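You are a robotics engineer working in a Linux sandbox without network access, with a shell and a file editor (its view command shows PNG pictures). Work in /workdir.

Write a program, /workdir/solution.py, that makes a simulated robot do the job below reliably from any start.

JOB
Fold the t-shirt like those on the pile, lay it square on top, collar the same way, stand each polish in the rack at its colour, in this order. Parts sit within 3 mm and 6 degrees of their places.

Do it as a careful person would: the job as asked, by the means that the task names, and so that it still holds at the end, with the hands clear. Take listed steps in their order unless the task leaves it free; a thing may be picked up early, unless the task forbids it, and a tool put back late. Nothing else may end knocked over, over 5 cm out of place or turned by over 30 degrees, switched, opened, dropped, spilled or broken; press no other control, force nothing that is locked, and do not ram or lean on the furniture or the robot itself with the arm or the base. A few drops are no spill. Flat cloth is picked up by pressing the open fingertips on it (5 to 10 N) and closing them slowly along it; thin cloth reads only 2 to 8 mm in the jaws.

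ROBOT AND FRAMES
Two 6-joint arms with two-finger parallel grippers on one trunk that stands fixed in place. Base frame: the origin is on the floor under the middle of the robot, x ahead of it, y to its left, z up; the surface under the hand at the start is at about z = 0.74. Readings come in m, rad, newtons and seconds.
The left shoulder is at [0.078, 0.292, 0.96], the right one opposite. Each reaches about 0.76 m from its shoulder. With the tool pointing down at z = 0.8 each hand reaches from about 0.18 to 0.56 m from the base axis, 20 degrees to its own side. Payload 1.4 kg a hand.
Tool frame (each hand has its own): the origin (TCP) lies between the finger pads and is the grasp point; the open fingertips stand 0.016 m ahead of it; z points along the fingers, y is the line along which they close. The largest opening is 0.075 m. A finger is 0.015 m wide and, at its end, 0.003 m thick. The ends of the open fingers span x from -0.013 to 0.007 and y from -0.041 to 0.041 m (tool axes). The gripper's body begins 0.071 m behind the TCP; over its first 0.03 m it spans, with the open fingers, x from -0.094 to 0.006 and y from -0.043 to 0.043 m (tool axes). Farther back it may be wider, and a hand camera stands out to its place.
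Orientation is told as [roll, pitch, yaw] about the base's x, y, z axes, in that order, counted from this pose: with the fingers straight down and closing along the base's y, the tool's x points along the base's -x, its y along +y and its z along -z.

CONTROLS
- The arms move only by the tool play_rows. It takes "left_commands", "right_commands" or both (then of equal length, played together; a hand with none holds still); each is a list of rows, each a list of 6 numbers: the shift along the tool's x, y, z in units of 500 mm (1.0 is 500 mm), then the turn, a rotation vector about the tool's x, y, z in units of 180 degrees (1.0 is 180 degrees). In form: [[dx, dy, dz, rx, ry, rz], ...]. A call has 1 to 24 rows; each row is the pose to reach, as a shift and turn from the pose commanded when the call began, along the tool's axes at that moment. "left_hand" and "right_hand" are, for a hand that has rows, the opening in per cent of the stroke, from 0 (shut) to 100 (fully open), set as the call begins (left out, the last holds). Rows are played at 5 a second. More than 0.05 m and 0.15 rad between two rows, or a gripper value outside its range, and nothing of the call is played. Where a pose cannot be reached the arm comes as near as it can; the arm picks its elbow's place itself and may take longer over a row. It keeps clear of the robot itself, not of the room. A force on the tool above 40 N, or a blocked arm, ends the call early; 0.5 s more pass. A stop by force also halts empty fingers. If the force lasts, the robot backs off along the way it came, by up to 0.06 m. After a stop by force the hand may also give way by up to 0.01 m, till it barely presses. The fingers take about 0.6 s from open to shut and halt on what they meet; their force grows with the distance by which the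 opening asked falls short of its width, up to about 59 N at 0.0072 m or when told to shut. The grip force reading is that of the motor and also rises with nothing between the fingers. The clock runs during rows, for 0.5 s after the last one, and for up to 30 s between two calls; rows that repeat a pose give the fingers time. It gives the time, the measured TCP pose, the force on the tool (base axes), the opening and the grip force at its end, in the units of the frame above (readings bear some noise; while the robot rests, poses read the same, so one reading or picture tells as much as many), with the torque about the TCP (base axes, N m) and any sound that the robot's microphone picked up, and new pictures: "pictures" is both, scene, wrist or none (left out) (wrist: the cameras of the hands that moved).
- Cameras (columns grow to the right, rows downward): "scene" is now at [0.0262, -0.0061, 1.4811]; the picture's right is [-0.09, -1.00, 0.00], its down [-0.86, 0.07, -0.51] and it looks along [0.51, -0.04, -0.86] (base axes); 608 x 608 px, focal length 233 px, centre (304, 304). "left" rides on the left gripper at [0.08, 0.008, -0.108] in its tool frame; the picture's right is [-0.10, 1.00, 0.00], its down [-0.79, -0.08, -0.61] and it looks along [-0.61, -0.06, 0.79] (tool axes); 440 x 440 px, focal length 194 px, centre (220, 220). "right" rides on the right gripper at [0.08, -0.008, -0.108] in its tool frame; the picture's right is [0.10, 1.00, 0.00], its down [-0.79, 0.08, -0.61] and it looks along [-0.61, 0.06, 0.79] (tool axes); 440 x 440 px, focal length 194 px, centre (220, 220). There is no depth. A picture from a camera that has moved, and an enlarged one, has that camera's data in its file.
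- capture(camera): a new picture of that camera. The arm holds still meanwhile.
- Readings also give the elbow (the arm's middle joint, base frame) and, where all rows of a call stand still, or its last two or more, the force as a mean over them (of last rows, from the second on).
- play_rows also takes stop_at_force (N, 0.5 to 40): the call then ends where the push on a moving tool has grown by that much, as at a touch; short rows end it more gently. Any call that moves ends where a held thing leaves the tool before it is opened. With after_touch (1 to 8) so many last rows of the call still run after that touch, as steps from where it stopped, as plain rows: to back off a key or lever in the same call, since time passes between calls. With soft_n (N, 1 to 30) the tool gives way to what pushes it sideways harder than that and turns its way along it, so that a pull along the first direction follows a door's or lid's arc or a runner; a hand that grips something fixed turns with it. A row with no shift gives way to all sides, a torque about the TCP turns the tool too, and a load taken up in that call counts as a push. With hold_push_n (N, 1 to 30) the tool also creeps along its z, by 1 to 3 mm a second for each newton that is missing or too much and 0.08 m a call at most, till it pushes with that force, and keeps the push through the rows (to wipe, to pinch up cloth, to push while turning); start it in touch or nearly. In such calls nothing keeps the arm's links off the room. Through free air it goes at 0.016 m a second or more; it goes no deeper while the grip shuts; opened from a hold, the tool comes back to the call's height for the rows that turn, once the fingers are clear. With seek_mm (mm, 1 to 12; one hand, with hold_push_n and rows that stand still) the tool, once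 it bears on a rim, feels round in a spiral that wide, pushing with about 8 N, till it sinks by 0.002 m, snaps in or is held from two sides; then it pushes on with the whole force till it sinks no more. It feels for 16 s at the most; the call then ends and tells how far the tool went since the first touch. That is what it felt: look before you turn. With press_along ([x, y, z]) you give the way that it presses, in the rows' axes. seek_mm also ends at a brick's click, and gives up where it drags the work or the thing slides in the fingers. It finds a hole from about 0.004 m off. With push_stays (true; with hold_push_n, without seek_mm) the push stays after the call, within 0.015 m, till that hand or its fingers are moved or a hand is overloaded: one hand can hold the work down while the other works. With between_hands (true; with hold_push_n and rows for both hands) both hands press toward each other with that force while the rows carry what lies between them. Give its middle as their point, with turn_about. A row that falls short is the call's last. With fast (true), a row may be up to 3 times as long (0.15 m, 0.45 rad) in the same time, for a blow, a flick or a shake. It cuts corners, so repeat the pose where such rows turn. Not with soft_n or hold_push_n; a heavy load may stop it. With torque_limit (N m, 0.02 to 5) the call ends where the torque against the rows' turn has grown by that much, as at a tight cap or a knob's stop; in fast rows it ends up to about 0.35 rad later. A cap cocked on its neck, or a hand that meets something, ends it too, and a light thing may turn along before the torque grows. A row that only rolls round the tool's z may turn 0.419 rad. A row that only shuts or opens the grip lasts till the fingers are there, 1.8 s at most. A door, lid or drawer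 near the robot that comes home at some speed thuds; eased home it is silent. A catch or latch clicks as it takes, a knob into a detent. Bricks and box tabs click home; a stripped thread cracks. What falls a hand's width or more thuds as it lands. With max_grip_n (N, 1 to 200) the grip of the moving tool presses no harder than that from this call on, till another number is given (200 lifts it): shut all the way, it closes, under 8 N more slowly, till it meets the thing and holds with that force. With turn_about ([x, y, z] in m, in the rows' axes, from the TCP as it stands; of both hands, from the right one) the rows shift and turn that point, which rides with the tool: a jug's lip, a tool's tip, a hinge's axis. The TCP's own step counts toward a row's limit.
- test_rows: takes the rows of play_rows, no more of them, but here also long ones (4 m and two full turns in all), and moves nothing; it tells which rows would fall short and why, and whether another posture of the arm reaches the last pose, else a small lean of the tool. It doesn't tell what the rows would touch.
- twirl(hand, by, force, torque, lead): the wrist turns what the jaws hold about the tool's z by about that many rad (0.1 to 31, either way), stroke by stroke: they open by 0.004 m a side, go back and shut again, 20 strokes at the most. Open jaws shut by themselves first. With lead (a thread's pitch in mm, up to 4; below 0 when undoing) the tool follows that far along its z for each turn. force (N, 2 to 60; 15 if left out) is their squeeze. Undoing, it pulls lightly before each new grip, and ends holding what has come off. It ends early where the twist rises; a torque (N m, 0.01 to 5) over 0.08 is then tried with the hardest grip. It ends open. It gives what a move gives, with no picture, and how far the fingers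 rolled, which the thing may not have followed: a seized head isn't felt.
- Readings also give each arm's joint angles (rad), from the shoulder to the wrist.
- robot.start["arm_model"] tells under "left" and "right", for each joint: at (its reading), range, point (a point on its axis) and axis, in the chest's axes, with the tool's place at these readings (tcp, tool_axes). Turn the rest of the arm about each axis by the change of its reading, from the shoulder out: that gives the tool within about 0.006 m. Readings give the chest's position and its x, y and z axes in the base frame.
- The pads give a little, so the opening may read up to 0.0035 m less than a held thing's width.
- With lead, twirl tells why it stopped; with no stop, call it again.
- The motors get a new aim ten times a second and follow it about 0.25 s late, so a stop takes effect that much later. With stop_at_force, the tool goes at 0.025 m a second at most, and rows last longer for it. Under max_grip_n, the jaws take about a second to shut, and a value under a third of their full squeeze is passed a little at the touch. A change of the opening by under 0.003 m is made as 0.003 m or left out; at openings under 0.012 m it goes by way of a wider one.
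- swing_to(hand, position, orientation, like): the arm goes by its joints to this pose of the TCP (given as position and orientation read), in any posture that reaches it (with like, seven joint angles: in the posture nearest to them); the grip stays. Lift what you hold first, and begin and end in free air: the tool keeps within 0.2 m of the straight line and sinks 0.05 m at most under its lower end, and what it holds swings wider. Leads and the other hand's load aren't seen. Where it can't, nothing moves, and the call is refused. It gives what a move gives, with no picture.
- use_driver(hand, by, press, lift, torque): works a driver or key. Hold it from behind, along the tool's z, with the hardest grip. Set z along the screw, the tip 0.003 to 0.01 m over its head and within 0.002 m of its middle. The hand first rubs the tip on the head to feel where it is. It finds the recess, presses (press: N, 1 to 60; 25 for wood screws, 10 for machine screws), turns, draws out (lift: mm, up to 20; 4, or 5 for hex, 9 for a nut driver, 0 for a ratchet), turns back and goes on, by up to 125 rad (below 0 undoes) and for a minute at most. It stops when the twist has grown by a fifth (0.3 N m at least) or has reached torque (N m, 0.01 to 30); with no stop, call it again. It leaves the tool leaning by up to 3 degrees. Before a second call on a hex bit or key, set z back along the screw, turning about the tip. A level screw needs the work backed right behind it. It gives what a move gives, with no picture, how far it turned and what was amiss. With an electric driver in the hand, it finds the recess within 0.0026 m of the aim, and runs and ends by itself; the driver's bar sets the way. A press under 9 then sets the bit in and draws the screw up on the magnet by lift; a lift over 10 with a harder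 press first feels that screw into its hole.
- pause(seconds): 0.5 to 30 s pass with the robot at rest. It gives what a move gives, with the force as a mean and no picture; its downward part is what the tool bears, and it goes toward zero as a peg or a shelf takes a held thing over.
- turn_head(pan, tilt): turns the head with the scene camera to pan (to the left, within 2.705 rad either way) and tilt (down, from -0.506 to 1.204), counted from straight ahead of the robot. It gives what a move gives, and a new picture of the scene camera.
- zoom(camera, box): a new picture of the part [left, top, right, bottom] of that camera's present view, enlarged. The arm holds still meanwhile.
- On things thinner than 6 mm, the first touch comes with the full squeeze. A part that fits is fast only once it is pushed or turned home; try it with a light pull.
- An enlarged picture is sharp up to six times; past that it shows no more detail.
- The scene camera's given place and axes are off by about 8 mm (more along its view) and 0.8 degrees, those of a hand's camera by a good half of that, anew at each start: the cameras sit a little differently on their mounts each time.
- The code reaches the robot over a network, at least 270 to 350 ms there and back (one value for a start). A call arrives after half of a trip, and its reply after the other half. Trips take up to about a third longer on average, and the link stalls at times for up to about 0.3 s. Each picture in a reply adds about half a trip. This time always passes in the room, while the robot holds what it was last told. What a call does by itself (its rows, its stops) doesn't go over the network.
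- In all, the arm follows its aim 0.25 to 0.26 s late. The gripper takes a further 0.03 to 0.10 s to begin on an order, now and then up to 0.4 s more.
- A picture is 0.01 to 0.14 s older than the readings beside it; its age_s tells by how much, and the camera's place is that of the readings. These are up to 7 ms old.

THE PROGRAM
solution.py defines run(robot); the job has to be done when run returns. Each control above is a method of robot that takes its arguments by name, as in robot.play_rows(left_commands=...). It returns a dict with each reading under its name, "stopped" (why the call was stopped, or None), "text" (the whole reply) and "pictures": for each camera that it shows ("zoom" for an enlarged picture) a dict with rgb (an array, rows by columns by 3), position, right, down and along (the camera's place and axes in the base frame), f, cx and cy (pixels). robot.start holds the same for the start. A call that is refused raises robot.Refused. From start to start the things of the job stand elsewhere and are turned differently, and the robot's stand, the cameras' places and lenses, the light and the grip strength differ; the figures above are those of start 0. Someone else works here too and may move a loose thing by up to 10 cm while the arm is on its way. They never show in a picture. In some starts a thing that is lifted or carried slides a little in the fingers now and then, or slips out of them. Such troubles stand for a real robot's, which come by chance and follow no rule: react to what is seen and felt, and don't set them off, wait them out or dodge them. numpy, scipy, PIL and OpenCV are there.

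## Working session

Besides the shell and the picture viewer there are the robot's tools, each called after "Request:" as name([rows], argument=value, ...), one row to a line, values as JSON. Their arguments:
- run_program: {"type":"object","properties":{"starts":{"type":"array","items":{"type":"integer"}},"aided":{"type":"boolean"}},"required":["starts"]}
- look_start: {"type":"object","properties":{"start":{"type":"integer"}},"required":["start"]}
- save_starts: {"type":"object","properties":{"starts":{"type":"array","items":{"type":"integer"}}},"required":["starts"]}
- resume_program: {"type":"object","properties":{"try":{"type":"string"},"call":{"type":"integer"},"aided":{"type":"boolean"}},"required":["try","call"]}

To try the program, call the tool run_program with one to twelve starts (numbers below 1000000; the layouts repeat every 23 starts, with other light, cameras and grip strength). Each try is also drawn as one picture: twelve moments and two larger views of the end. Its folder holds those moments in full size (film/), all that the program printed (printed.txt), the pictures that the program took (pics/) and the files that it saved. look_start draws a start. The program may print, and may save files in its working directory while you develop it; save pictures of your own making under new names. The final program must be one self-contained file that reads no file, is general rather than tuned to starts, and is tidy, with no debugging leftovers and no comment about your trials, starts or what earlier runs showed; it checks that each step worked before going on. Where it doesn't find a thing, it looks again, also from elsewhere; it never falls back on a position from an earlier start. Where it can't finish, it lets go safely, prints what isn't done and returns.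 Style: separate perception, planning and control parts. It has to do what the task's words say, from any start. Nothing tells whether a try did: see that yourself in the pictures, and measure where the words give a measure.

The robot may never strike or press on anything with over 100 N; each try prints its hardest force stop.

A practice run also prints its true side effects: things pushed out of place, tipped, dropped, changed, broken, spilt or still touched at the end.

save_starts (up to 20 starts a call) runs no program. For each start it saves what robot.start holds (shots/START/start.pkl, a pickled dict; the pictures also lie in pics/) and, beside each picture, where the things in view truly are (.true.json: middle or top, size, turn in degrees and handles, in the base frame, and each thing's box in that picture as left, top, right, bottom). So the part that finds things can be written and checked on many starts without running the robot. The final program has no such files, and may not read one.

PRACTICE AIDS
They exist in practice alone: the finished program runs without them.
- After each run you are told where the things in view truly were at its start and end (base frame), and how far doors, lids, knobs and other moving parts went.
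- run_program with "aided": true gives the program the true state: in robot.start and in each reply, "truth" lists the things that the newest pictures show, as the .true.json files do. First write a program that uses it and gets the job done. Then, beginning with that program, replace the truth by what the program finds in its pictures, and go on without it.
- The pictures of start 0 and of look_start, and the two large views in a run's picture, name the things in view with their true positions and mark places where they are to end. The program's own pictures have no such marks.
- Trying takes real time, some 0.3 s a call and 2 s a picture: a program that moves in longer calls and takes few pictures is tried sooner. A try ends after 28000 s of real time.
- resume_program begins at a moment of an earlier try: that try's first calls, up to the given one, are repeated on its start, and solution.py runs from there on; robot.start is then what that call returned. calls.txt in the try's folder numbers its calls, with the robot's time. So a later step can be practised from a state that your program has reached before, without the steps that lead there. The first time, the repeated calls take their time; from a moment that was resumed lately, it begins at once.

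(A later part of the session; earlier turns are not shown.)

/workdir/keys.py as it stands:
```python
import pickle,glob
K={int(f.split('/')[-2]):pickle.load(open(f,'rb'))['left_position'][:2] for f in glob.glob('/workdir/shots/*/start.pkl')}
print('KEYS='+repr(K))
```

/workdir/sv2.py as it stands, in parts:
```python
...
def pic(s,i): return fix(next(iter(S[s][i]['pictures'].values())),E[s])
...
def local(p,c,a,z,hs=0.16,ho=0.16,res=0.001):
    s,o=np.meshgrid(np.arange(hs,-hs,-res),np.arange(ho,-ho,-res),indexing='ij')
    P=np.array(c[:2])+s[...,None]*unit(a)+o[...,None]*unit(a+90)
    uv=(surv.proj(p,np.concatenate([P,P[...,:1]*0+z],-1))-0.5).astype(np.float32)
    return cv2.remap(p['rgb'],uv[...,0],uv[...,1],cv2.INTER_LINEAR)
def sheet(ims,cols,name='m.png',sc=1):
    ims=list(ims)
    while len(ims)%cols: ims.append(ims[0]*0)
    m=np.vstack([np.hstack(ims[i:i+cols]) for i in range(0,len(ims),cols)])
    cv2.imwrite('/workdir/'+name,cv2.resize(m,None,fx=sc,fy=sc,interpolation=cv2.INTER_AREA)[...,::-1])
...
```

```bash
cd /workdir; ls -la; cat mk.sh; cat lib1.py
```

```text
total 12484
drwxr-xr-x   7 agent agent    4096 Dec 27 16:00 .
drwxr-xr-x  22 root  root     4096 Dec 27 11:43 ..
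drwxr-xr-x   2 agent agent    4096 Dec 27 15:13 __pycache__
-rw-r--r--   1 agent agent    1305 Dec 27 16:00 cal.pkl
-rw-r--r--   1 agent agent    3190 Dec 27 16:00 cal.py
-rw-r--r--   1 agent agent     671 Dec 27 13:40 crop.py
-rw-r--r--   1 agent agent     806 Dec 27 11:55 e1.py
-rw-r--r--   1 agent agent     533 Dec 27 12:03 e2.py
-rw-r--r--   1 agent agent    2075 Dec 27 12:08 e3.py
-rw-r--r--   1 agent agent    2156 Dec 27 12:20 e4.py
-rw-r--r--   1 agent agent    1045 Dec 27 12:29 e5.py
-rw-r--r--   1 agent agent    3281 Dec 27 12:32 e6.py
-rw-r--r--   1 agent agent    3349 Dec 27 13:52 f1.py
-rw-r--r--   1 agent agent    5622 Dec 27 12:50 f2.py
-rw-r--r--   1 agent agent    5367 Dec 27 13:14 f3.py
-rw-r--r--   1 agent agent    7759 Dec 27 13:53 f4.py
-rw-r--r--   1 agent agent    3300 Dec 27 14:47 f5.py
-rw-r--r--   1 agent agent   11124 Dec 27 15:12 f6.py
-rw-r--r--   1 agent agent   11034 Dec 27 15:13 f7.py
-rw-r--r--   1 agent agent    2687 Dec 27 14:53 fake.py
-rw-r--r--   1 agent agent     682 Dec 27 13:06 grid.py
-rw-r--r--   1 agent agent     886 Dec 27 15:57 hang.py
-rw-r--r--   1 agent agent     164 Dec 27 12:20 keys.py
-rw-r--r--   1 agent agent    1544 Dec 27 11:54 kin.py
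-rw-r--r--   1 agent agent     565 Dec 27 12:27 lay.py
-rw-r--r--   1 agent agent    8670 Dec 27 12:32 lib0.py
-rw-r--r--   1 agent agent    8579 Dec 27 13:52 lib1.py
-rw-r--r--   1 agent agent 1432969 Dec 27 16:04 m.png
-rw-r--r--   1 agent agent 2706229 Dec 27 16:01 m0.png
-rw-r--r--   1 agent agent  539670 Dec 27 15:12 m1.png
-rw-r--r--   1 agent agent 1214816 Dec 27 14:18 m_a_slid.png
-rw-r--r--   1 agent agent 1520191 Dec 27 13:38 m_a_strip.png
-rw-r--r--   1 agent agent 1198064 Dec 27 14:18 m_b_packet.png
-rw-r--r--   1 agent agent  780184 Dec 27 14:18 m_b_staged.png
-rw-r--r--   1 agent agent 1074713 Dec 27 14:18 m_c_end.png
-rw-r--r--   1 agent agent 1503874 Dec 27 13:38 m_c_mid.png
-rw-r--r--   1 agent agent  562386 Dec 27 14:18 m_d_nudge.png
-rwxr-xr-x   1 agent agent     129 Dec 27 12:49 mk.sh
-rw-r--r--   1 agent agent     687 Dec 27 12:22 mont.py
-rw-r--r--   1 agent agent     955 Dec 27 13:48 p1.py
drwxr-xr-x   2 agent agent    4096 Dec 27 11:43 pics
drwxr-xr-x 124 agent agent    4096 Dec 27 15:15 runs
drwxr-xr-x  37 agent agent    4096 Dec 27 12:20 shots
-rw-r--r--   1 agent agent   20373 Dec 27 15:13 solution.py
drwxr-xr-x   3 agent agent    4096 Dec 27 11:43 start0
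-rw-r--r--   1 agent agent     868 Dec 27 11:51 summ.py
-rw-r--r--   1 agent agent    1103 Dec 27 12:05 surv.py
-rw-r--r--   1 agent agent    1324 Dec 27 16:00 sv2.py
-rw-r--r--   1 agent agent     876 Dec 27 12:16 t1.py
-rw-r--r--   1 agent agent     432 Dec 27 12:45 t2.py
-rw-r--r--   1 agent agent     727 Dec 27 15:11 tv.py
#!/bin/bash
cd /workdir; (cat ${LIB:-lib1.py}; python3 keys.py; cat "$@") > solution.py; python3 -m py_compile solution.py; date
import numpy as np, pickle, time, cv2
from scipy.spatial.transform import Rotation as Rot
from scipy import ndimage as ndi
np.set_printoptions(precision=4,suppress=True,linewidth=200)
R0=np.diag([-1.,1,-1]); TZ=0.74; H=['left','right']; UP=np.array([0,0,1.])
_print=print
def print(*a):
    with open('log.txt','a') as f: _print(*a,file=f)
BASE={'left':np.array([0.06,0.3]),'right':np.array([0.06,-0.3])}
def rpy2R(o): return Rot.from_euler('xyz',o).as_matrix()@R0
def unit(a): return np.array([np.cos(np.radians(a)),np.sin(np.radians(a))])
def ang(v): return np.degrees(np.arctan2(v[1],v[0]))
def plane(side,p): return ang(np.asarray(p)[:2]-BASE[side])
def att(az,tilt,yaw=None):
    """tool tilted toward azimuth az; yaw = heading before the tilt"""
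    if yaw is None: yaw=az
    return Rot.from_euler('ZYZ',[az,-tilt,yaw-az],degrees=True).as_matrix()@R0
TIP=0.016
def params(side,p,R):
    x,z=R[:,0],R[:,2]
    K=np.asarray(p)-0.044*x-(0.166+TIP)*z
    d=K[:2]-BASE[side]; a=np.arctan2(d[1],d[0])
    er=np.array([np.cos(a),np.sin(a),0]); et=np.array([-np.sin(a),np.cos(a),0])
    lean=np.arctan2(z@er,-z[2]); q5=np.arcsin(np.clip(z@et,-1,1))
    ax=-(np.cos(lean)*er+np.sin(lean)*UP)
    return np.array([a,np.hypot(*d),K[2],lean,q5,np.arctan2(-np.cross(ax,x)@z,ax@x)])
def fromparams(side,u):
    a,r,kz,lean,q5,q6=u
    er=np.array([np.cos(a),np.sin(a),0]); et=np.array([-np.sin(a),np.cos(a),0])
    z0=np.sin(lean)*er-np.cos(lean)*UP; ax=-(np.cos(lean)*er+np.sin(lean)*UP)
    z=np.cos(q5)*z0+np.sin(q5)*et
    x=np.cos(q6)*ax-np.sin(q6)*np.cross(z,ax)
    return np.r_[BASE[side]+r*er[:2],kz]+0.044*x+(0.166+TIP)*z,np.stack([x,np.cross(z,x),z],1)
def joints(side,p,R):
    a,r,kz,lean,q5,q6=params(side,p,R)
    wr=r-0.074*np.sin(lean)-0.02; wz=kz+0.074*np.cos(lean)-0.96
    D=np.hypot(wr,wz); L1,L2=0.264,0.2523
    q1=np.arctan2(wr,wz)-np.arccos(np.clip((L1*L1+D*D-L2*L2)/(2*L1*D),-1,1))
    q3=1.8108-q1-np.arctan2(wz-L1*np.cos(q1),wr-L1*np.sin(q1))
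    return D,a,q1,q3,np.pi-lean-q1-q3,q5,q6
def okpose(side,p,R,dmax=0.5):
    D,a,q1,q3,q4,q5,q6=joints(side,p,R)
    return D<dmax and abs(q4)<1.4 and q3<2.9 and abs(q6)<2.0 and abs(q5)<1.4
def auto(side,p,yaw=None,az=None,lo=0,dmax=0.5):
    p=np.array(p,float)
    if az is None: az=plane(side,p)
    for t in np.arange(lo,100,1.0):
        R=att(az,t,yaw)
        if okpose(side,p,R,dmax): return p,R
    print('UNREACH',side,p,yaw); return p,att(az,75,yaw)
def proj(p,P):
    d=np.asarray(P,float)-p['position']; z=d@p['along']
    return np.stack([p['cx']+p['f']*(d@p['right'])/z,p['cy']+p['f']*(d@p['down'])/z],-1)
class Bot:
    """poses are those of the fingertips"""
    def __init__(s,robot):
        s.r=robot; s.last=robot.start; s.cmd={h:s.meas(h) for h in BASE}; s.off=np.zeros(2)
    def meas(s,h):
        R=rpy2R(s.last[h+'_orientation']); return np.array(s.last[h+'_position'])+TIP*R[:,2],R
    def log(s,tag,hs):
        r=s.last
        for h in hs:
            p,R=s.meas(h); cp,cR=s.cmd[h]
            print(f"{r['clock']:6.1f} {tag} {h[0]} p",p,'err',np.round(1000*(p-cp),1),'rot',np.round(Rot.from_matrix(R@cR.T).as_rotvec(degrees=True),1),'F',r[h+'_ft_force'],'gap',r[h+'_finger_gap'],r[h+'_finger_force'],r['stopped'] or '')
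    def rows(s,poses,tag='',grip=None,**kw):
        a={}
        for h,L in poses.items():
            p0,Q=s.cmd[h]
            a[h+'_commands']=[[float(v) for v in np.r_[Q.T@(p-TIP*R[:,2]-p0+TIP*Q[:,2])/0.5,Rot.from_matrix(Q.T@R).as_rotvec()/np.pi]] for p,R in L]
            if grip and h in grip: a[h+'_hand']=float(min(100,grip[h]/0.75))
        s.last=s.r.play_rows(**a,**kw)
        for h,L in poses.items(): s.cmd[h]=L[-1]
        s.log(tag,poses)
        std=('clock','left_','right_','chest','head pan','left joints allow','right joints allow','truth','pictures')
        extra=[l for l in s.last['text'].split('\n') if not l.startswith(std)]
        if extra: print('    TEXT',extra)
        s.short=bool(s.last['stopped']) or 'out of reach' in s.last['text']
        if s.short:
            for h in poses: s.cmd[h]=s.meas(h)
        return s.last
    def move(s,way,tag='',step=0.03,turn=0.13,grip=None,**kw):
        out={h:[] for h in way}; prev={h:s.cmd[h] for h in way}
        for k in range(len(next(iter(way.values())))):
            n=1; T={}
            for h in way:
                p,R=way[h][k]; p=np.array(p,float); R=prev[h][1] if R is None else R; T[h]=(p,R)
                n=max(n,int(np.ceil(np.linalg.norm(p-prev[h][0])/min(step,0.047))),int(np.ceil(Rot.from_matrix(R@prev[h][1].T).magnitude()/turn)))
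            for h in way:
                p,R=T[h]; rv=Rot.from_matrix(R@prev[h][1].T).as_rotvec()
                for i in range(1,n+1): out[h].append((prev[h][0]+(p-prev[h][0])*i/n,Rot.from_rotvec(rv*i/n).as_matrix()@prev[h][1]))
                prev[h]=(p,R)
        N=len(next(iter(out.values())))
        for i in range(0,N,24):
            k2=dict(kw)
            if i+24<N: k2.pop('pictures',None)
            r=s.rows({h:L[i:i+24] for h,L in out.items()},tag,grip if i==0 else None,**k2)
            if r['stopped'] and tag in('lay','lift') and min(s.cmd[h][0][2] for h in out)>0.85:
                import re; k=int(re.search(r'row (\d+)',r['stopped']).group(1))
                return s.move({h:L[i+k:] for h,L in out.items()},tag+'2',step,turn,**kw)
            if s.short: break
        return r
    def hold(s,hs,n,tag='hold',**kw): return s.rows({h:[s.cmd[h]]*n for h in hs},tag,**kw)
    def truth(s,name='green t-shirt'): return [t for t in s.last.get('truth',[]) if t['name']==name]
    def look(s,c=(0.46,-0.27,0.74),k=0.55):
        half=int(k*s.cam['f'])
        u,v=proj(s.cam,c); u=np.clip(u,half,608-half); v=np.clip(v,half,608-half)
        r=s.r.zoom(camera='scene',box=[int(u-half),int(v-half),int(u+half),int(v+half)]); s.seen=r.get('truth',[])
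        for t in s.seen:
            if t['name']=='green t-shirt': print('   truth',{k:v for k,v in t.items() if k not in('name','box','corners')})
        p=dict(r['pictures']['zoom']); p['position']=np.array(p['position'])+np.r_[s.off,0]
        return p
def path(b,goal,step=0.045):
    L={h:(params(h,*b.cmd[h]),params(h,np.array(p,float),R)) for h,(p,R) in goal.items()}
    for n in range(1,80):
        W={h:[fromparams(h,u0+(u1-u0)*i/n) for i in range(n+1)] for h,(u0,u1) in L.items()}
        if all(np.linalg.norm(w[i+1][0]-w[i][0])<step and Rot.from_matrix(w[i+1][1]@w[i][1].T).magnitude()<0.14 for w in W.values() for i in range(n)): break
    return {h:w[1:] for h,w in W.items()}
def travel(b,goal,tag='travel',step=0.045,then=None,**kw):
    W=path(b,goal,step)
    if then: W={h:W[h]+then[h] for h in W}
    return b.move(W,tag,step=0.047,turn=0.145,**kw)
def topview(p,x0=0.1,x1=0.85,y0=-0.8,y1=0.2,res=0.0015,z=0.745):
    X,Y=np.meshgrid(np.arange(x1,x0,-res),np.arange(y1,y0,-res),indexing='ij')
    uv=proj(p,np.stack([X,Y,X*0+z],-1)).astype(np.float32)
    return cv2.remap(p['rgb'],uv[...,0],uv[...,1],cv2.INTER_LINEAR),X,Y
def green(im):
    f=im.astype(np.float32)
    return (f[...,1]-f[...,0]>0.09*f.sum(-1)+2)&(f[...,1]>f[...,2]+2)
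def blob(p,near,z):
    im,X,Y=topview(p,z=z); m=ndi.binary_opening(ndi.binary_fill_holes(green(im)),iterations=2)
    lab,n=ndi.label(m); best=None
    for i in range(1,n+1):
        k=lab==i
        if k.sum()<3000: continue
        P=np.c_[X[k],Y[k]]; d=np.linalg.norm(P.mean(0)-near)
        if best is None or d<best[0]: best=(d,P)
    return best[1]
def snap(b,name,z=0.745):
    p=b.look(); im=topview(p,z=z)[0]
    for x in np.arange(0.1,0.81,0.1):
        for y in np.arange(-0.8,0.21,0.1): cv2.circle(im,(int((0.2-y)/0.0015),int((0.85-x)/0.0015)),2,(255,0,0) if abs(y)<1e-6 or abs(x-0.5)<1e-6 else (255,255,0),-1)
    cv2.imwrite(name+'.png',im[...,::-1]); return p
def rect(P,guess):
    (cx,cy),(w,l),a=cv2.minAreaRect((P*1000).astype(np.float32))
    a=guess+(a-guess+45)%90-45
    u,n=unit(a),unit(a+90); s=P@u; o=P@n
    return a,u,n,s,o
def variant(robot,starts):
    for i,s in enumerate(starts):
        if abs(robot.start['left_position'][0]-KEYS[s][0])+abs(robot.start['left_position'][1]-KEYS[s][1])<0.002: return i
    return 0
def rsz(b,hs):
    for h in hs: b.cmd[h]=(b.meas(h)[0]-[0,0,0.002],b.cmd[h][1])
def squeeze(b,h,force=6,rows=6,pics=None):
    R=b.cmd[h][1]; z=R[:,2]; t=np.hypot(z[0],z[1])
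    d=-UP-0.75*np.r_[z[:2],0]; d=[float(v) for v in R.T@d/np.linalg.norm(d)]
    b.hold([h],rows,'press',hold_push_n=force,press_along=d)
    b.hold([h],1,'pinch',hold_push_n=force,press_along=d,grip={h:0},**({'pictures':pics} if pics else {}))
    return R@np.array(d)
```

```bash
cd /workdir; cat f7.py; cat fake.py
```

```text
CLEAR={'left':auto('left',[0.36,0.50,0.93],lo=10),'right':auto('right',[0.16,-0.64,0.93],lo=5)}
SIDES=[(0,0.122,0.1075),(90,0.1075,0.122),(180,0.122,0.1075),(-90,0.1075,0.122)]
def wrap(a): return (a+180)%360-180
def lean_ok(h,p,R,dmax=0.5):
    best=None
    for e in np.arange(0,100,1.):
        Q=Rot.from_rotvec(np.r_[unit(plane(h,p)-90),0]*np.radians(e)).as_matrix()@R
        if okpose(h,p,Q,dmax): return p,Q
        D=joints(h,p,Q)[0]
        if best is None or D<best[0]: best=(D,Q)
    print('UNREACH',h,p,best[0]); return p,best[1]
def go(b,L,tag,**kw): return b.move({h:[w[h] for w in L] for h in L[0]},tag,**kw)
# ---- pile pushing
def along(C,ps,arc,t):
    k,th,l=arc; a=ps+SIDES[k][0]
    f=t if abs(th)<1e-3 else np.sin(np.radians(th*t/2))/np.sin(np.radians(th/2))
    return C+l*f*unit(a+th*t/2),ps+th*t
def stance(A,a,o):
    t,flip,s=o
    R=Rot.from_rotvec(np.r_[unit(a),0]*np.radians(s)).as_matrix()@att(a,t,a+flip)
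    back=0.007+0.025*np.tan(np.radians(max(0,-t))) if flip else 0.013
    return np.r_[A-back*unit(a),0.752+0.002*(not flip)+0.003*(s!=0)],R
OPTS=[(t,180,s) for t in (5,0,-6,-12,-18,-25,-32) for s in (0,-7,7)]+[(t,0,s) for t in (28,22,15) for s in (0,-7,7)]
def ocost(o,loaded): return (max(0,-o[0])*0.003+0.005*(o[0]<1) if o[1] else (28-o[0])*0.004)*(2 if loaded else 1)+abs(o[2])*0.003
CACHE={}
def feasible(A,a):
    key=(round(A[0]/0.015),round(A[1]/0.015),round(wrap(a)/6))
    if key not in CACHE:
        ok=set()
        for o in OPTS:
            if abs(wrap(a+o[1]-plane('right',A)))>135: continue
            p,R=stance(np.array(key[:2])*0.015,key[2]*6,o)
            if okpose('right',p,R,0.5) and joints('right',p,R)[0]>0.215: ok.add(o)
        CACHE[key]=ok
    return CACHE[key]
def contacts(C,ps,arc,n):
    k,th,l=arc; f,d,half=SIDES[k]; e=np.clip(-0.0067*2*np.sin(np.radians(th/2))/max(l,1e-3),-(half-0.058),half-0.058); pts=[]
    for t in np.r_[0,np.linspace(0,1,n+1)]:
        c,q=along(C,ps,arc,t); a=q+f
        pts.append((c-(d+(0.03 if not pts else 0))*unit(a)+e*unit(a+90),a))
    return pts
def twoarcs(C,ps,G,pg,step):
    dth=wrap(pg-ps); d=G-C; t1=np.arange(-90,90.1,step); t2=dth-t1; out=[]
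    for k1 in range(4):
        for k2 in range(4):
            a1,a2=np.radians(ps+SIDES[k1][0]+t1/2),np.radians(ps+t1+SIDES[k2][0]+t2/2); det=np.sin(a2-a1)+1e-9
            l1=(d[0]*np.sin(a2)-d[1]*np.cos(a2))/det; l2=(d[1]*np.cos(a1)-d[0]*np.sin(a1))/det
            ok=(abs(t2)<90)&(abs(det)>0.1)&(l1*11>=2*abs(np.sin(np.radians(t1/2))))&(l2*11>=2*abs(np.sin(np.radians(t2/2))))&(l1+l2<0.45)
            out+=[[(k1,t1[i],l1[i]),(k2,t2[i],l2[i])] for i in np.flatnonzero(ok)]
    return out
def onearc(C,ps,G,pg,tol,tola):
    out=[]
    for k in range(4):
        for th in wrap(pg-ps)+np.linspace(-0.6,0.6,7)*tola:
            v=unit(ps+SIDES[k][0]+th/2); l=max((G-C)@v,2*abs(np.sin(np.radians(th/2)))/11,0.002)
            if np.linalg.norm(C+l*v-G)<0.7*tol: out.append([(k,th,l)])
    return out
def pushplan(C,ps,G,pg,tol,tola,loaded):
    cands=onearc(C,ps,G,pg,tol,tola)+twoarcs(C,ps,G,pg,1.5); best=None
    cands+=[[a]+r for a in [(k,th,l) for k in range(4) for th,l in ((0,0.04),(0,0.08),(-20,0.04),(20,0.04),(-20,0.08),(20,0.08),(-35,0.06),(35,0.06))] for r in twoarcs(*along(C,ps,a,1),G,pg,5)]
    base=lambda p:sum(l+0.06+0.0006*abs(th) for k,th,l in p)
    for p in sorted(cands,key=base):
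        if best and base(p)>best[0]: break
        c,q,tot,first=C,ps,base(p),None
        for arc in p:
            c2,q2=along(c,q,arc,1)
            if c2[0]<0.34 or c2[1]<-0.64: break
            tot+=4*max(0,c2[1]-max(G[1],C[1]))
            if best and tot>best[0]: break
            ok=set.intersection(*[feasible(*x) for x in contacts(c,q,arc,2)])
            if not ok: break
            o=min(ok,key=lambda o:ocost(o,loaded)); tot+=ocost(o,loaded); first=first or o; c,q=c2,q2
        else:
            if best is None or tot<best[0]: best=(tot,p,first)
    if best:
        arc=best[1][0]
        return best[0],best[1],[stance(*x,best[2]) for x in contacts(C,ps,arc,int(max(arc[2]/0.02,abs(arc[1])/6,1))+1)],best[2]
def pile(b):
    b.look((0.42,-0.45,0.76),0.4)
    T=sorted([t for t in b.seen if 'folded' in t['name']],key=lambda t:t['centre'][2])
    print('PILE',[(t['centre'],t['yaw']+90) for t in T])
    return np.array(T[-1]['centre'][:2]),T[-1]['yaw']+90
def shove(b,G,pg,tol,tola,loaded,most=4):
    h='right'; G=np.array(G)
    for i in range(most+1):
        C,ps=pile(b)
        if type(b.r).__name__=='Fake': C,ps=b.fp=getattr(b,'fp',(C,ps))
        if (np.linalg.norm(C-G)<tol and abs(wrap(ps-pg))<tola) or i==most: break
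        r=pushplan(C,ps,G,pg,tol,tola,loaded)
        if r is None: print('NOPLAN'); break
        print('PLAN',[(k,round(float(t)),round(float(l),3)) for k,t,l in r[1]],'->',along(C,ps,r[1][0],1),'tool',r[3]); W=r[2]; b.fp=along(C,ps,r[1][0],1)
        travel(b,{h:lean_ok(h,W[0][0]+[0,0,0.1],W[0][1],0.505)},'above',grip={h:75},then={h:[(W[0][0]+[0,0,0.02],W[0][1]),W[0]]})
        b.move({h:W[1:]+[W[-1]]},'push',step=0.02,turn=0.11)
        p,R=b.cmd[h]; v=-np.r_[unit(b.fp[1]+SIDES[r[1][0][0]][0]),0]
        b.move({h:[(p+0.03*v+[0,0,0.003],R),lean_ok(h,p+0.035*v+[0,0,0.11],R)]},'off',step=0.04)
    return C,ps
# ---- folding
def halffold(b,x0,c,Cs,a,ins,sm,T,w=50,tl=28):
    A={'left':np.array([x0+sm,c+0.182-ins[0]]),'right':np.array([x0+sm,c-0.182+ins[1]])}; yw={'left':-90,'right':90}
    Rs={'left':auto('left',np.r_[A['left'],0.77],-90,az=-90)[1],'right':auto('right',np.r_[A['right'],0.77],90,az=90,lo=8)[1]}
    travel(b,{h:(np.r_[A[h],0.81],Rs[h]) for h in H},'above',grip={h:w for h in H},then={h:[(np.r_[A[h],0.765],Rs[h]),(np.r_[A[h],0.74],Rs[h])] for h in H})
    d={h:squeeze(b,h) for h in H}
    b.move({h:[(b.cmd[h][0]-0.07*d[h],None)] for h in H},'up'); rsz(b,H)
    off={h:A[h][1]-c+(0.002 if h=='left' else -0.002) for h in H}
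    def two(M,z,ps,t=0):
        return {h:lean_ok(h,np.r_[M+off[h]*unit(ps+90),TZ+z],att(ps,t,ps+yw[h]),0.49) for h in H}
    u=unit(a); F=Cs-0.122*u; M0=np.array([x0+sm,c]); M1=F+(sm-0.005)*u
    L=[two(M0+(M1-M0)*t,0.03+(T-0.03)*t,a*t*t) for t in np.linspace(0.1,1,10)]
    go(b,L+L[-1:],'lift',step=0.04,turn=0.14)
    L=[two(M1+(F-M1)*t,0.012+(T-0.012)*(1-t),a,tl) for t in np.linspace(0.1,1,10)]
    go(b,L,'lay',step=0.04,turn=0.14)
    b.move({h:[b.cmd[h]]*2+[(b.cmd[h][0]-0.04*b.cmd[h][1][:,2],None),lean_ok(h,b.cmd[h][0]-0.06*b.cmd[h][1][:,2]+[0,0,0.08],b.cmd[h][1])] for h in H},'away',step=0.045,grip={h:26 for h in H})
def halfpose(b,near,a,name):
    P=blob(snap(b,name,0.748),near,0.748); t=[t for t in b.seen if t['name']=='green t-shirt'][0]
    for k in range(3):
        u,n=unit(a),unit(a+90); s,o=P@u,P@n; oc=near@n; B=np.arange(-0.08,0.121,0.01)
        e=[s[np.abs(o-oc-q)<0.005].min() for q in B]; a-=np.degrees(np.arctan(np.polyfit(B,e,1)[0]))
    u,n=unit(a),unit(a+90); s,o=P@u,P@n; s0=np.median([s[np.abs(o-near@n-q)<0.005].min() for q in B])
    k=(s-s0<0.025)&(o>near@n-0.2); oL=o[k].max(); N=np.array(t['neck'][:2])
    print('HALF ang',a,'fold',s0*u+(oL-0.182)*n,'width',oL-o[k].min(),'neck along',N@u-s0,'neck side',N@n-oL+0.182,'len',s[np.abs(o-oL+0.08)<0.01].max()-s0)
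    return a,s0*u+(oL-0.182)*n,N
def sidefold(b,a,F,N,P,ps,z0,W,wl,wr,dn,df,lyaw,tl,taut=0.004,T=0.39):
    u,n=unit(a),unit(a+90); A={'left':F+dn*u+0.1075*n,'right':N-(0.012+df)*u+0.1075*n}
    yw={'left':a+lyaw,'right':plane('right',A['right'])-10}
    Rs={h:auto(h,np.r_[A[h],0.77],yw[h],az=yw[h],lo=36 if h=='left' else 0,dmax=0.505)[1] for h in H}
    travel(b,{h:(np.r_[A[h]-0.05*Rs[h][:2,2],0.795],Rs[h]) for h in H},'above',grip={'left':wl,'right':wr},then={h:[(np.r_[A[h],0.77],Rs[h]),(np.r_[A[h],0.745],Rs[h])] for h in H})
    d={h:squeeze(b,h,pics='wrist') for h in ('right','left')}
    b.move({h:[(b.cmd[h][0]-0.06*d[h]-np.r_[0.02*u,0],None)] for h in H},'up'); rsz(b,H)
    D=np.linalg.norm(A['right']-A['left'])+taut-(wl/2000 if lyaw<-45 else 0); s0=-0.122+dn
    yl=lyaw; yr=yw['right']-a
    def two(M,z,q,t=0,k=1,lo=0):
        y={'left':yl*(1-0.67*k),'right':yr}
        return {h:lean_ok(h,np.r_[M+s*unit(q),z],Rot.from_rotvec(np.r_[unit(q+180),0]*np.radians(t)).as_matrix()@att(q+y[h],lo if h=='left' else 0),0.49 if z>z0+0.1 else 0.5) for h,s in (('left',0),('right',D))}
    U,Nn=unit(ps),unit(ps+90); M0=A['left']; M1=P+s0*U+(-W/2+T-W)*Nn; q0=ang(A['right']-A['left'])
    L=[two(M0+(M1-M0)*t**1.3,0.77+(z0+T+0.01-0.77)*min(1,1.1*t),q0+(ps-q0)*t**1.3,0,t,36) for t in np.linspace(1/12,1,12)]
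    go(b,L+L[-1:],'lift',step=0.045,turn=0.14); b.look((0.45,-0.35,0.9),0.55)
    L=[]
    for t in np.r_[np.linspace(-7/8,0,8),np.linspace(0.1,1,10)]:
        e=0.005*np.sin(np.pi*max(t,0))
        o,z=(-W/2-(T-W)*t,W+0.005-(T-W-0.005)*t) if t<0 else (-W/2+W*t+e,W+0.005-(W-0.012)*t+e)
        L.append(two(P+s0*U+o*Nn,z0+z,ps,tl*max(t,0),1,36))
    go(b,L,'lay',step=0.035,turn=0.14)
    b.move({h:[b.cmd[h]]*2+[(b.cmd[h][0]-0.04*b.cmd[h][1][:,2]+[0,0,0.005],None),lean_ok(h,b.cmd[h][0]-0.07*b.cmd[h][1][:,2]+[0,0,0.06],b.cmd[h][1])] for h in H},'away',step=0.045,grip={h:30 for h in H})
def run(robot):
    S=[0,23,46,69,92,115,138,161,47,70,93,116]
    V=variant(robot,S); print('V',V); rng=np.random.default_rng(V)
    b=Bot(robot); fk=type(robot).__name__=='Fake'
    t=b.truth()[0]; c=t['centre'][1]; x0=t['own_corners'][0][0]
    b.last=robot.turn_head(pan=-0.3,tilt=1.0); b.cam=b.last['pictures']['scene']
    travel(b,CLEAR,'clear')
    P=blob(b.look(),[0.5,c],0.743); b.off=np.array([x0+0.262,c])-P.mean(0); print('off',b.off)
    sm=[0.245,0.255,0.265][V%3]; T=sm+[0.015,0.035][V//3%2]; a=-15; ins=[(0.035,0.035),(0.05,0.05)][V//6]; print('{',sm,T,ins)
    Cs=np.array([0.53,c-0.015])
    halffold(b,x0,c,Cs,a,ins,sm,T); travel(b,CLEAR,'clear')
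    if fk: a,F,N=a,Cs-0.122*unit(a),Cs+0.117*unit(a)
    else: a,F,N=halfpose(b,Cs,a,'a_half')
    h='right'; u,n=unit(a),unit(a+90)
    for i,(s,o) in enumerate([(0.18,0.11),(0.18,-0.11),(0.05,0.0),(0.18,0.0),(0.05,0.115),(0.05,-0.115)]):
        force=[4,6,9,13][(V+i)%4]; w=[35,52,70][(V//4+i)%3]; mode=int(rng.integers(2)); lo=[0,32][int(rng.integers(2))]
        A=F+s*u+o*n; R=auto(h,np.r_[A,0.77],lo=lo,dmax=0.505)[1]
        travel(b,{h:(np.r_[A-0.05*R[:2,2],0.795],R)},'above',grip={h:w},max_grip_n=200,then={h:[(np.r_[A,0.765],R),(np.r_[A,0.745],R)]})
        d=-UP-0.75*np.r_[R[:2,2],0]; d=R.T@d/np.linalg.norm(d); kw=dict(hold_push_n=force,press_along=[float(v) for v in d])
        nr=[6,14][int(rng.integers(2))]; z=b.hold([h],nr,'press',**kw); Fz=z[h+'_ft_force']
        if mode: b.hold([h],1,'slow',grip={h:0},max_grip_n=7,**kw); r=b.hold([h],1,'pinch',grip={h:0},max_grip_n=200)
        else: r=b.hold([h],1,'pinch',grip={h:0},**kw)
        print('TRIAL',V,i,force,w,mode,round(np.degrees(np.arccos(-R[2,2]))),round(1000*r[h+'_finger_gap'],1),Fz[2],nr,r[h+'_ft_force'][2])
        rsz(b,[h])
        b.cmd[h]=(b.cmd[h][0],R); b.move({h:[(b.cmd[h][0]-0.075*(R@d),R)]},'up',grip={h:60},step=0.04); rsz(b,[h])
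    travel(b,{h:CLEAR[h]},'clear'); snap(b,'b_after',0.748)
"""kinematic dry run of solution.py: checks row limits and reach"""
import numpy as np, pickle, sys, os, importlib, traceback
from scipy.spatial.transform import Rotation as Rot
import lib1 as L, surv
class Fake:
    class Refused(Exception): pass
    def __init__(s,start):
        s.start=pickle.load(open(f'/workdir/shots/{start}/start.pkl','rb')); s.sv=surv.load()[start%23]
        s.start['truth']=s.sv[0]['truth']
        s.p={h:(np.array(s.start[h+'_position']),L.rpy2R(s.start[h+'_orientation'])) for h in L.H}; s.t=0; s.gap={h:0.075 for h in L.H}
    def rep(s,**k):
        d={'clock':s.t,'stopped':None,'text':'clock','truth':s.sv[0]['truth'],'pictures':{}}
        for h in L.H:
            p,R=s.p[h]; d[h+'_position']=p; d[h+'_orientation']=Rot.from_matrix(R@L.R0).as_euler('xyz'); d[h+'_ft_force']=[0,0,0]; d[h+'_finger_gap']=max(0.004,s.gap[h]); d[h+'_finger_force']=0
        d.update(k); return d
    def turn_head(s,**k): return s.rep(pictures=s.sv[0]['pictures'])
    def zoom(s,**k): return s.rep(pictures={'zoom':s.sv[0]['pictures']['scene']})
    def play_rows(s,**k):
        for h in L.H:
            if h+'_commands' not in k: continue
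            p0,Q=s.p[h]; prev=(p0,Q); n=len(k[h+'_commands']); assert 1<=n<=24
            if h+'_hand' in k: s.gap[h]=k[h+'_hand']*0.00075
            bad=[]
            for r in k[h+'_commands']:
                p=p0+Q@np.array(r[:3])*0.5; R=Q@Rot.from_rotvec(np.array(r[3:])*np.pi).as_matrix(); m=3 if k.get('fast') else 1
                assert np.linalg.norm(p-prev[0])<=0.05*m and Rot.from_matrix(R@prev[1].T).magnitude()<=0.15*m,'row too long'
                tp=p+L.TIP*R[:,2]; D,a,q1,q3,q4,q5,q6=j=L.joints(h,tp,R); cam=p+R@[0.08,0,-0.108]
                if D>0.513 or abs(q4)>1.5 or abs(q6)>2.04 or abs(q5)>1.5 or D<0.2 or cam[2]<0.765: bad.append((np.round(tp,3),np.round(j,2),round(cam[2],3)))
                prev=(p,R)
            if bad: print('  t',round(s.t,1),h,len(bad),bad[-1])
            s.p[h]=prev
        s.t+=n*0.2+0.9; return s.rep()
if __name__=='__main__':
    os.chdir('/tmp'); sys.path.insert(0,'/workdir'); import solution
    for st in map(int,sys.argv[1:]):
        open('log.txt','w'); f=Fake(st); print('start',st)
        if hasattr(solution,'strip'):
            x0=f.start['truth'][0]['own_corners'][0][0]
            solution.strip=lambda b,M,phi,n:(phi,M+0.1075*L.unit(phi+90),M-0.1075*L.unit(phi+90))
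            solution.packet=lambda b,near,psi,n:(psi,near,near)
        try: solution.run(f)
        except Exception: traceback.print_exc()
        print('  time',round(f.t),[l for l in open('log.txt') if 'UNREACH' in l][:3]); print(*[l for l in open('log.txt') if 'PLAN' in l])
```

View /workdir/start0/pics/000_scene.png

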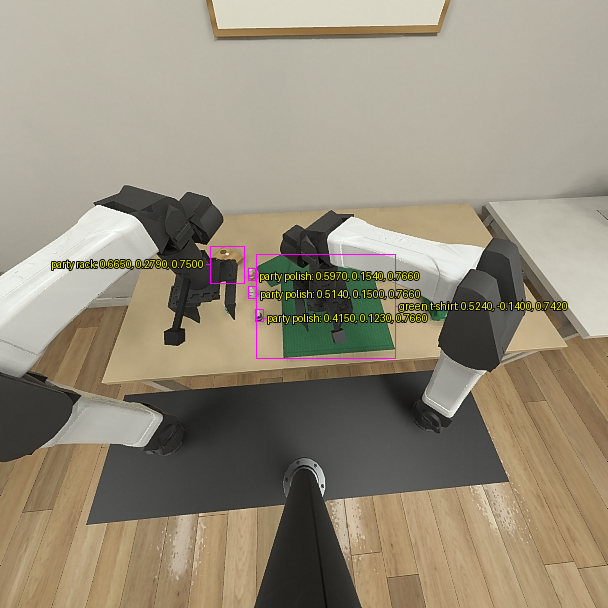

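```bash
cd /workdir; cat sv2.py cal.py surv.py; ls runs | tail -30; ls runs/019_93* ; cat start0/pics/000_scene.true.json 2>/dev/null | head -c 5000
```

```text
import surv,cv2,numpy as np,pickle
from scipy.spatial.transform import Rotation as Rot
S=surv.load(); E=pickle.load(open('/workdir/cal.pkl','rb'))[0][6:].reshape(-1,6)
def fix(p,e):
    R=Rot.from_rotvec(e[3:]).as_matrix(); q=dict(p); q['position']=np.array(p['position'])+e[:3]
    for k in('right','down','along'): q[k]=R@np.array(p[k])
    return q
def pic(s,i): return fix(next(iter(S[s][i]['pictures'].values())),E[s])
def unit(a): return np.array([np.cos(np.radians(a)),np.sin(np.radians(a))])
def local(p,c,a,z,hs=0.16,ho=0.16,res=0.001):
    s,o=np.meshgrid(np.arange(hs,-hs,-res),np.arange(ho,-ho,-res),indexing='ij')
    P=np.array(c[:2])+s[...,None]*unit(a)+o[...,None]*unit(a+90)
    uv=(surv.proj(p,np.concatenate([P,P[...,:1]*0+z],-1))-0.5).astype(np.float32)
    return cv2.remap(p['rgb'],uv[...,0],uv[...,1],cv2.INTER_LINEAR)
def sheet(ims,cols,name='m.png',sc=1):
    ims=list(ims)
    while len(ims)%cols: ims.append(ims[0]*0)
    m=np.vstack([np.hstack(ims[i:i+cols]) for i in range(0,len(ims),cols)])
    cv2.imwrite('/workdir/'+name,cv2.resize(m,None,fx=sc,fy=sc,interpolation=cv2.INTER_AREA)[...,::-1])
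def things(s,name):
    out={}
    for r in S[s]:
        for t in r['truth']:
            if name in t['name']: out[tuple(t['centre'])]=t
    return sorted(out.values(),key=lambda t:t['centre'][2])
import surv,cv2,numpy as np
from scipy.spatial.transform import Rotation as Rot
from scipy import ndimage as ndi, optimize as opt
np.set_printoptions(precision=4,suppress=True,linewidth=200)
S=surv.load()
def fix(p,e):
    R=Rot.from_rotvec(e[3:]).as_matrix(); q=dict(p); q['position']=np.array(p['position'])+e[:3]
    for k in('right','down','along'): q[k]=R@np.array(p[k])
    return q
def back(p,uv,z):
    d=(uv[...,:1]-p['cx'])/p['f']*np.array(p['right'])+(uv[...,1:]-p['cy'])/p['f']*np.array(p['down'])+np.array(p['along'])
    return np.array(p['position'])+d*((z-p['position'][2])/d[...,2:])
def edges(p,poly,z,img,reach=0.03,gapn=0.012):
    out=[]; t=np.arange(-reach,reach,0.0005)
    for i,(a,b) in enumerate(zip(poly,np.roll(poly,-1,0))):
        L=np.linalg.norm(b-a); d=(b-a)/L; n=np.array([d[1],-d[0]])
        s=np.arange(gapn,L-gapn,0.006)
        if not len(s): continue
        P=a+s[:,None,None]*d+t[None,:,None]*n; uv=surv.proj(p,np.concatenate([P,P[...,:1]*0+z],-1))
        v=ndi.map_coordinates(img,[uv[...,1]-0.5,uv[...,0]-0.5],order=1,mode='nearest')
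        g=ndi.gaussian_filter1d(v,3,1,order=1); k=g.argmax(1)
        for j,kk in enumerate(k):
            if 6<kk<len(t)-7 and g[j,kk]>0.02: out.append((i,*uv[j,kk]))
    return np.array(out)
p=S[0][0]['pictures']['scene']
cv2.imwrite('m0.png',surv.top(p,-0.3,0.3,-0.6,0.6,0.001,0.865)[...,::-1])
rect=lambda r:np.array([[r[0],r[2]],[r[1],r[2]],[r[1],r[3]],[r[0],r[3]]])
half=[(0,0.182),(0.292,0.182),(0.283,0.222),(0.387,0.275),(0.472,0.1075),(0.5,0.058),(0.484,0)]
OUT=np.array([(a,-b) for a,b in half]+half[-2::-1])
def gness(im):
    f=im.astype(float); return -(f[...,1]-f[...,0])/60
D={}
for s in sorted(S):
    p=S[s][0]['pictures']['scene']; g=p['rgb'].astype(float).mean(-1)/60
    t=S[s][0]['truth'][0]; o=np.array([t['own_corners'][0][0],t['centre'][1]])
    D[s]=(p,edges(p,rect([-0.08,0.16,-0.433,0.433]),0.865,g,0.04),edges(p,OUT+o,0.743,gness(p['rgb'])),o)
def dist(p,E,poly,z):
    P=back(p,E[:,1:],z)[:,:2]; i=E[:,0].astype(int); a=poly[i]; d=np.roll(poly,-1,0)[i]-a; d/=np.linalg.norm(d,axis=1)[:,None]
    return ((P-a)[:,0]*d[:,1]-(P-a)[:,1]*d[:,0])*0.65/(p["position"][2]-z)
def res(x):
    r=[]
    for s,(p,E,F,o) in D.items():
        e=x[6+6*s:12+6*s]; q=fix(p,e); k=np.isin(F[:,0],(0,2,9,11,12))
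        r+=[dist(q,E,rect(x[:4]),x[4])/0.001,(dist(q,F[k],OUT+o,0.743)-x[5])/0.001,e[:3]/0.008,e[3:]/0.012]
    return np.concatenate(r)
x=np.r_[-0.08,0.16,-0.433,0.433,0.865,0,np.zeros(6*23)]
for fs in(10,3,1):
    x=opt.least_squares(res,x,loss='cauchy',f_scale=fs,x_scale=0.01,max_nfev=12).x; print(x[:6])
E=x[6:].reshape(-1,6); print(E.mean(0),E.std(0)); print(np.median(abs(res(x))))
import pickle; pickle.dump((x,),open('cal.pkl','wb'))
for s,(p,E_,F,o) in D.items():
    e=np.zeros(6)
    for fs in (10,3,1): e=opt.least_squares(lambda e:np.r_[dist(fix(p,e),E_,rect(x[:4]),x[4])/0.001,e[:3]/0.008,e[3:]/0.012],e,loss='cauchy',f_scale=fs,x_scale=0.01).x
    P=np.array([[0.5,-0.14,0.74],[0.45,-0.55,0.74],[0.65,0.28,0.74]]); uv=surv.proj(fix(p,E[s]),P)
    print(s,len(E_),np.round(1000*(back(fix(p,e),uv,0.74)-P)[:,:2].ravel(),1),np.round(1000*(back(p,uv,0.74)-P)[:,:2].ravel()))
import pickle,glob,numpy as np,cv2,re
from PIL import Image
def load():
    S={}
    for f in glob.glob('/workdir/runs/00[678]_start*/survey.pkl'):
        S[int(re.search(r'start(\d+)',f).group(1))]=pickle.load(open(f,'rb'))
    return S
def proj(p,P):
    d=np.asarray(P,float)-p['position']; z=d@p['along']
    return np.stack([p['cx']+p['f']*(d@p['right'])/z,p['cy']+p['f']*(d@p['down'])/z],-1)
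def top(p,x0=0.1,x1=0.9,y0=-0.85,y1=0.55,res=0.003,z=0.74):
    X,Y=np.meshgrid(np.arange(x1,x0,-res),np.arange(y1,y0,-res),indexing='ij')
    uv=proj(p,np.stack([X,Y,X*0+z],-1)).astype(np.float32)
    return cv2.remap(p['rgb'],uv[...,0],uv[...,1],cv2.INTER_LINEAR)
if __name__=='__main__':
    S=load(); ims=[]
    for s in sorted(S):
        T=S[s][0]['truth']; sh=[t for t in T if t['name']=='green t-shirt'][0]
        pl=[t for t in T if 'folded' in t['name']]
        im=top(S[s][0]['pictures']['scene'],res=0.0035); cv2.putText(im,str(s),(5,20),0,0.6,(255,0,0),2); ims.append(im)
    ims.append(ims[0]*0)
    Image.fromarray(np.vstack([np.hstack(ims[i*4:i*4+4]) for i in range(6)])).save('m.png')
018_start46
018_start47
018_start69
018_start70
018_start92
018_start93
019_start0
019_start115
019_start116
019_start138
019_start161
019_start23
019_start46
019_start47
019_start69
019_start70
019_start92
019_start93
020_start0
020_start115
020_start116
020_start138
020_start161
020_start23
020_start46
020_start47
020_start69
020_start70
020_start92
020_start93ls: cannot access 'runs/019_93*': No such file or directory
```

```bash
cd /workdir; python3 -c "
import sv2,cv2,numpy as np
ims=[]
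for s in range(23):
    im=sv2.local(sv2.pic(s,0),(0.5,-0.15),0,0.745,0.36,0.66,0.003).copy(); cv2.putText(im,str(s),(5,20),0,0.6,(255,0,0),2); ims.append(im)
sv2.sheet(ims,4)
"; ls runs/019_start93 runs/019_start93/pics
```

```text
runs/019_start93:
b_staged.png
c_laid.png
calls.txt
d_end.png
film
film.png
log.txt
pics
printed.txt
solution.py

runs/019_start93/pics:
000_left.json
000_left.png
000_right.json
000_right.png
000_scene.json
000_scene.png
001_scene.json
001_scene.png
003_zoom.json
003_zoom.png
005_zoom.json
005_zoom.png
021_zoom.json
021_zoom.png
026_zoom.json
026_zoom.png
031_zoom.json
031_zoom.png
034_zoom.json
034_zoom.png
039_right.json
039_right.png
042_left.json
042_left.png
047_zoom.json
047_zoom.png
054_zoom.json
054_zoom.png
055_zoom.json
055_zoom.png
056_zoom.json
056_zoom.png
061_zoom.json
061_zoom.png
066_zoom.json
066_zoom.png
069_zoom.json
069_zoom.png
070_zoom.json
070_zoom.png
```

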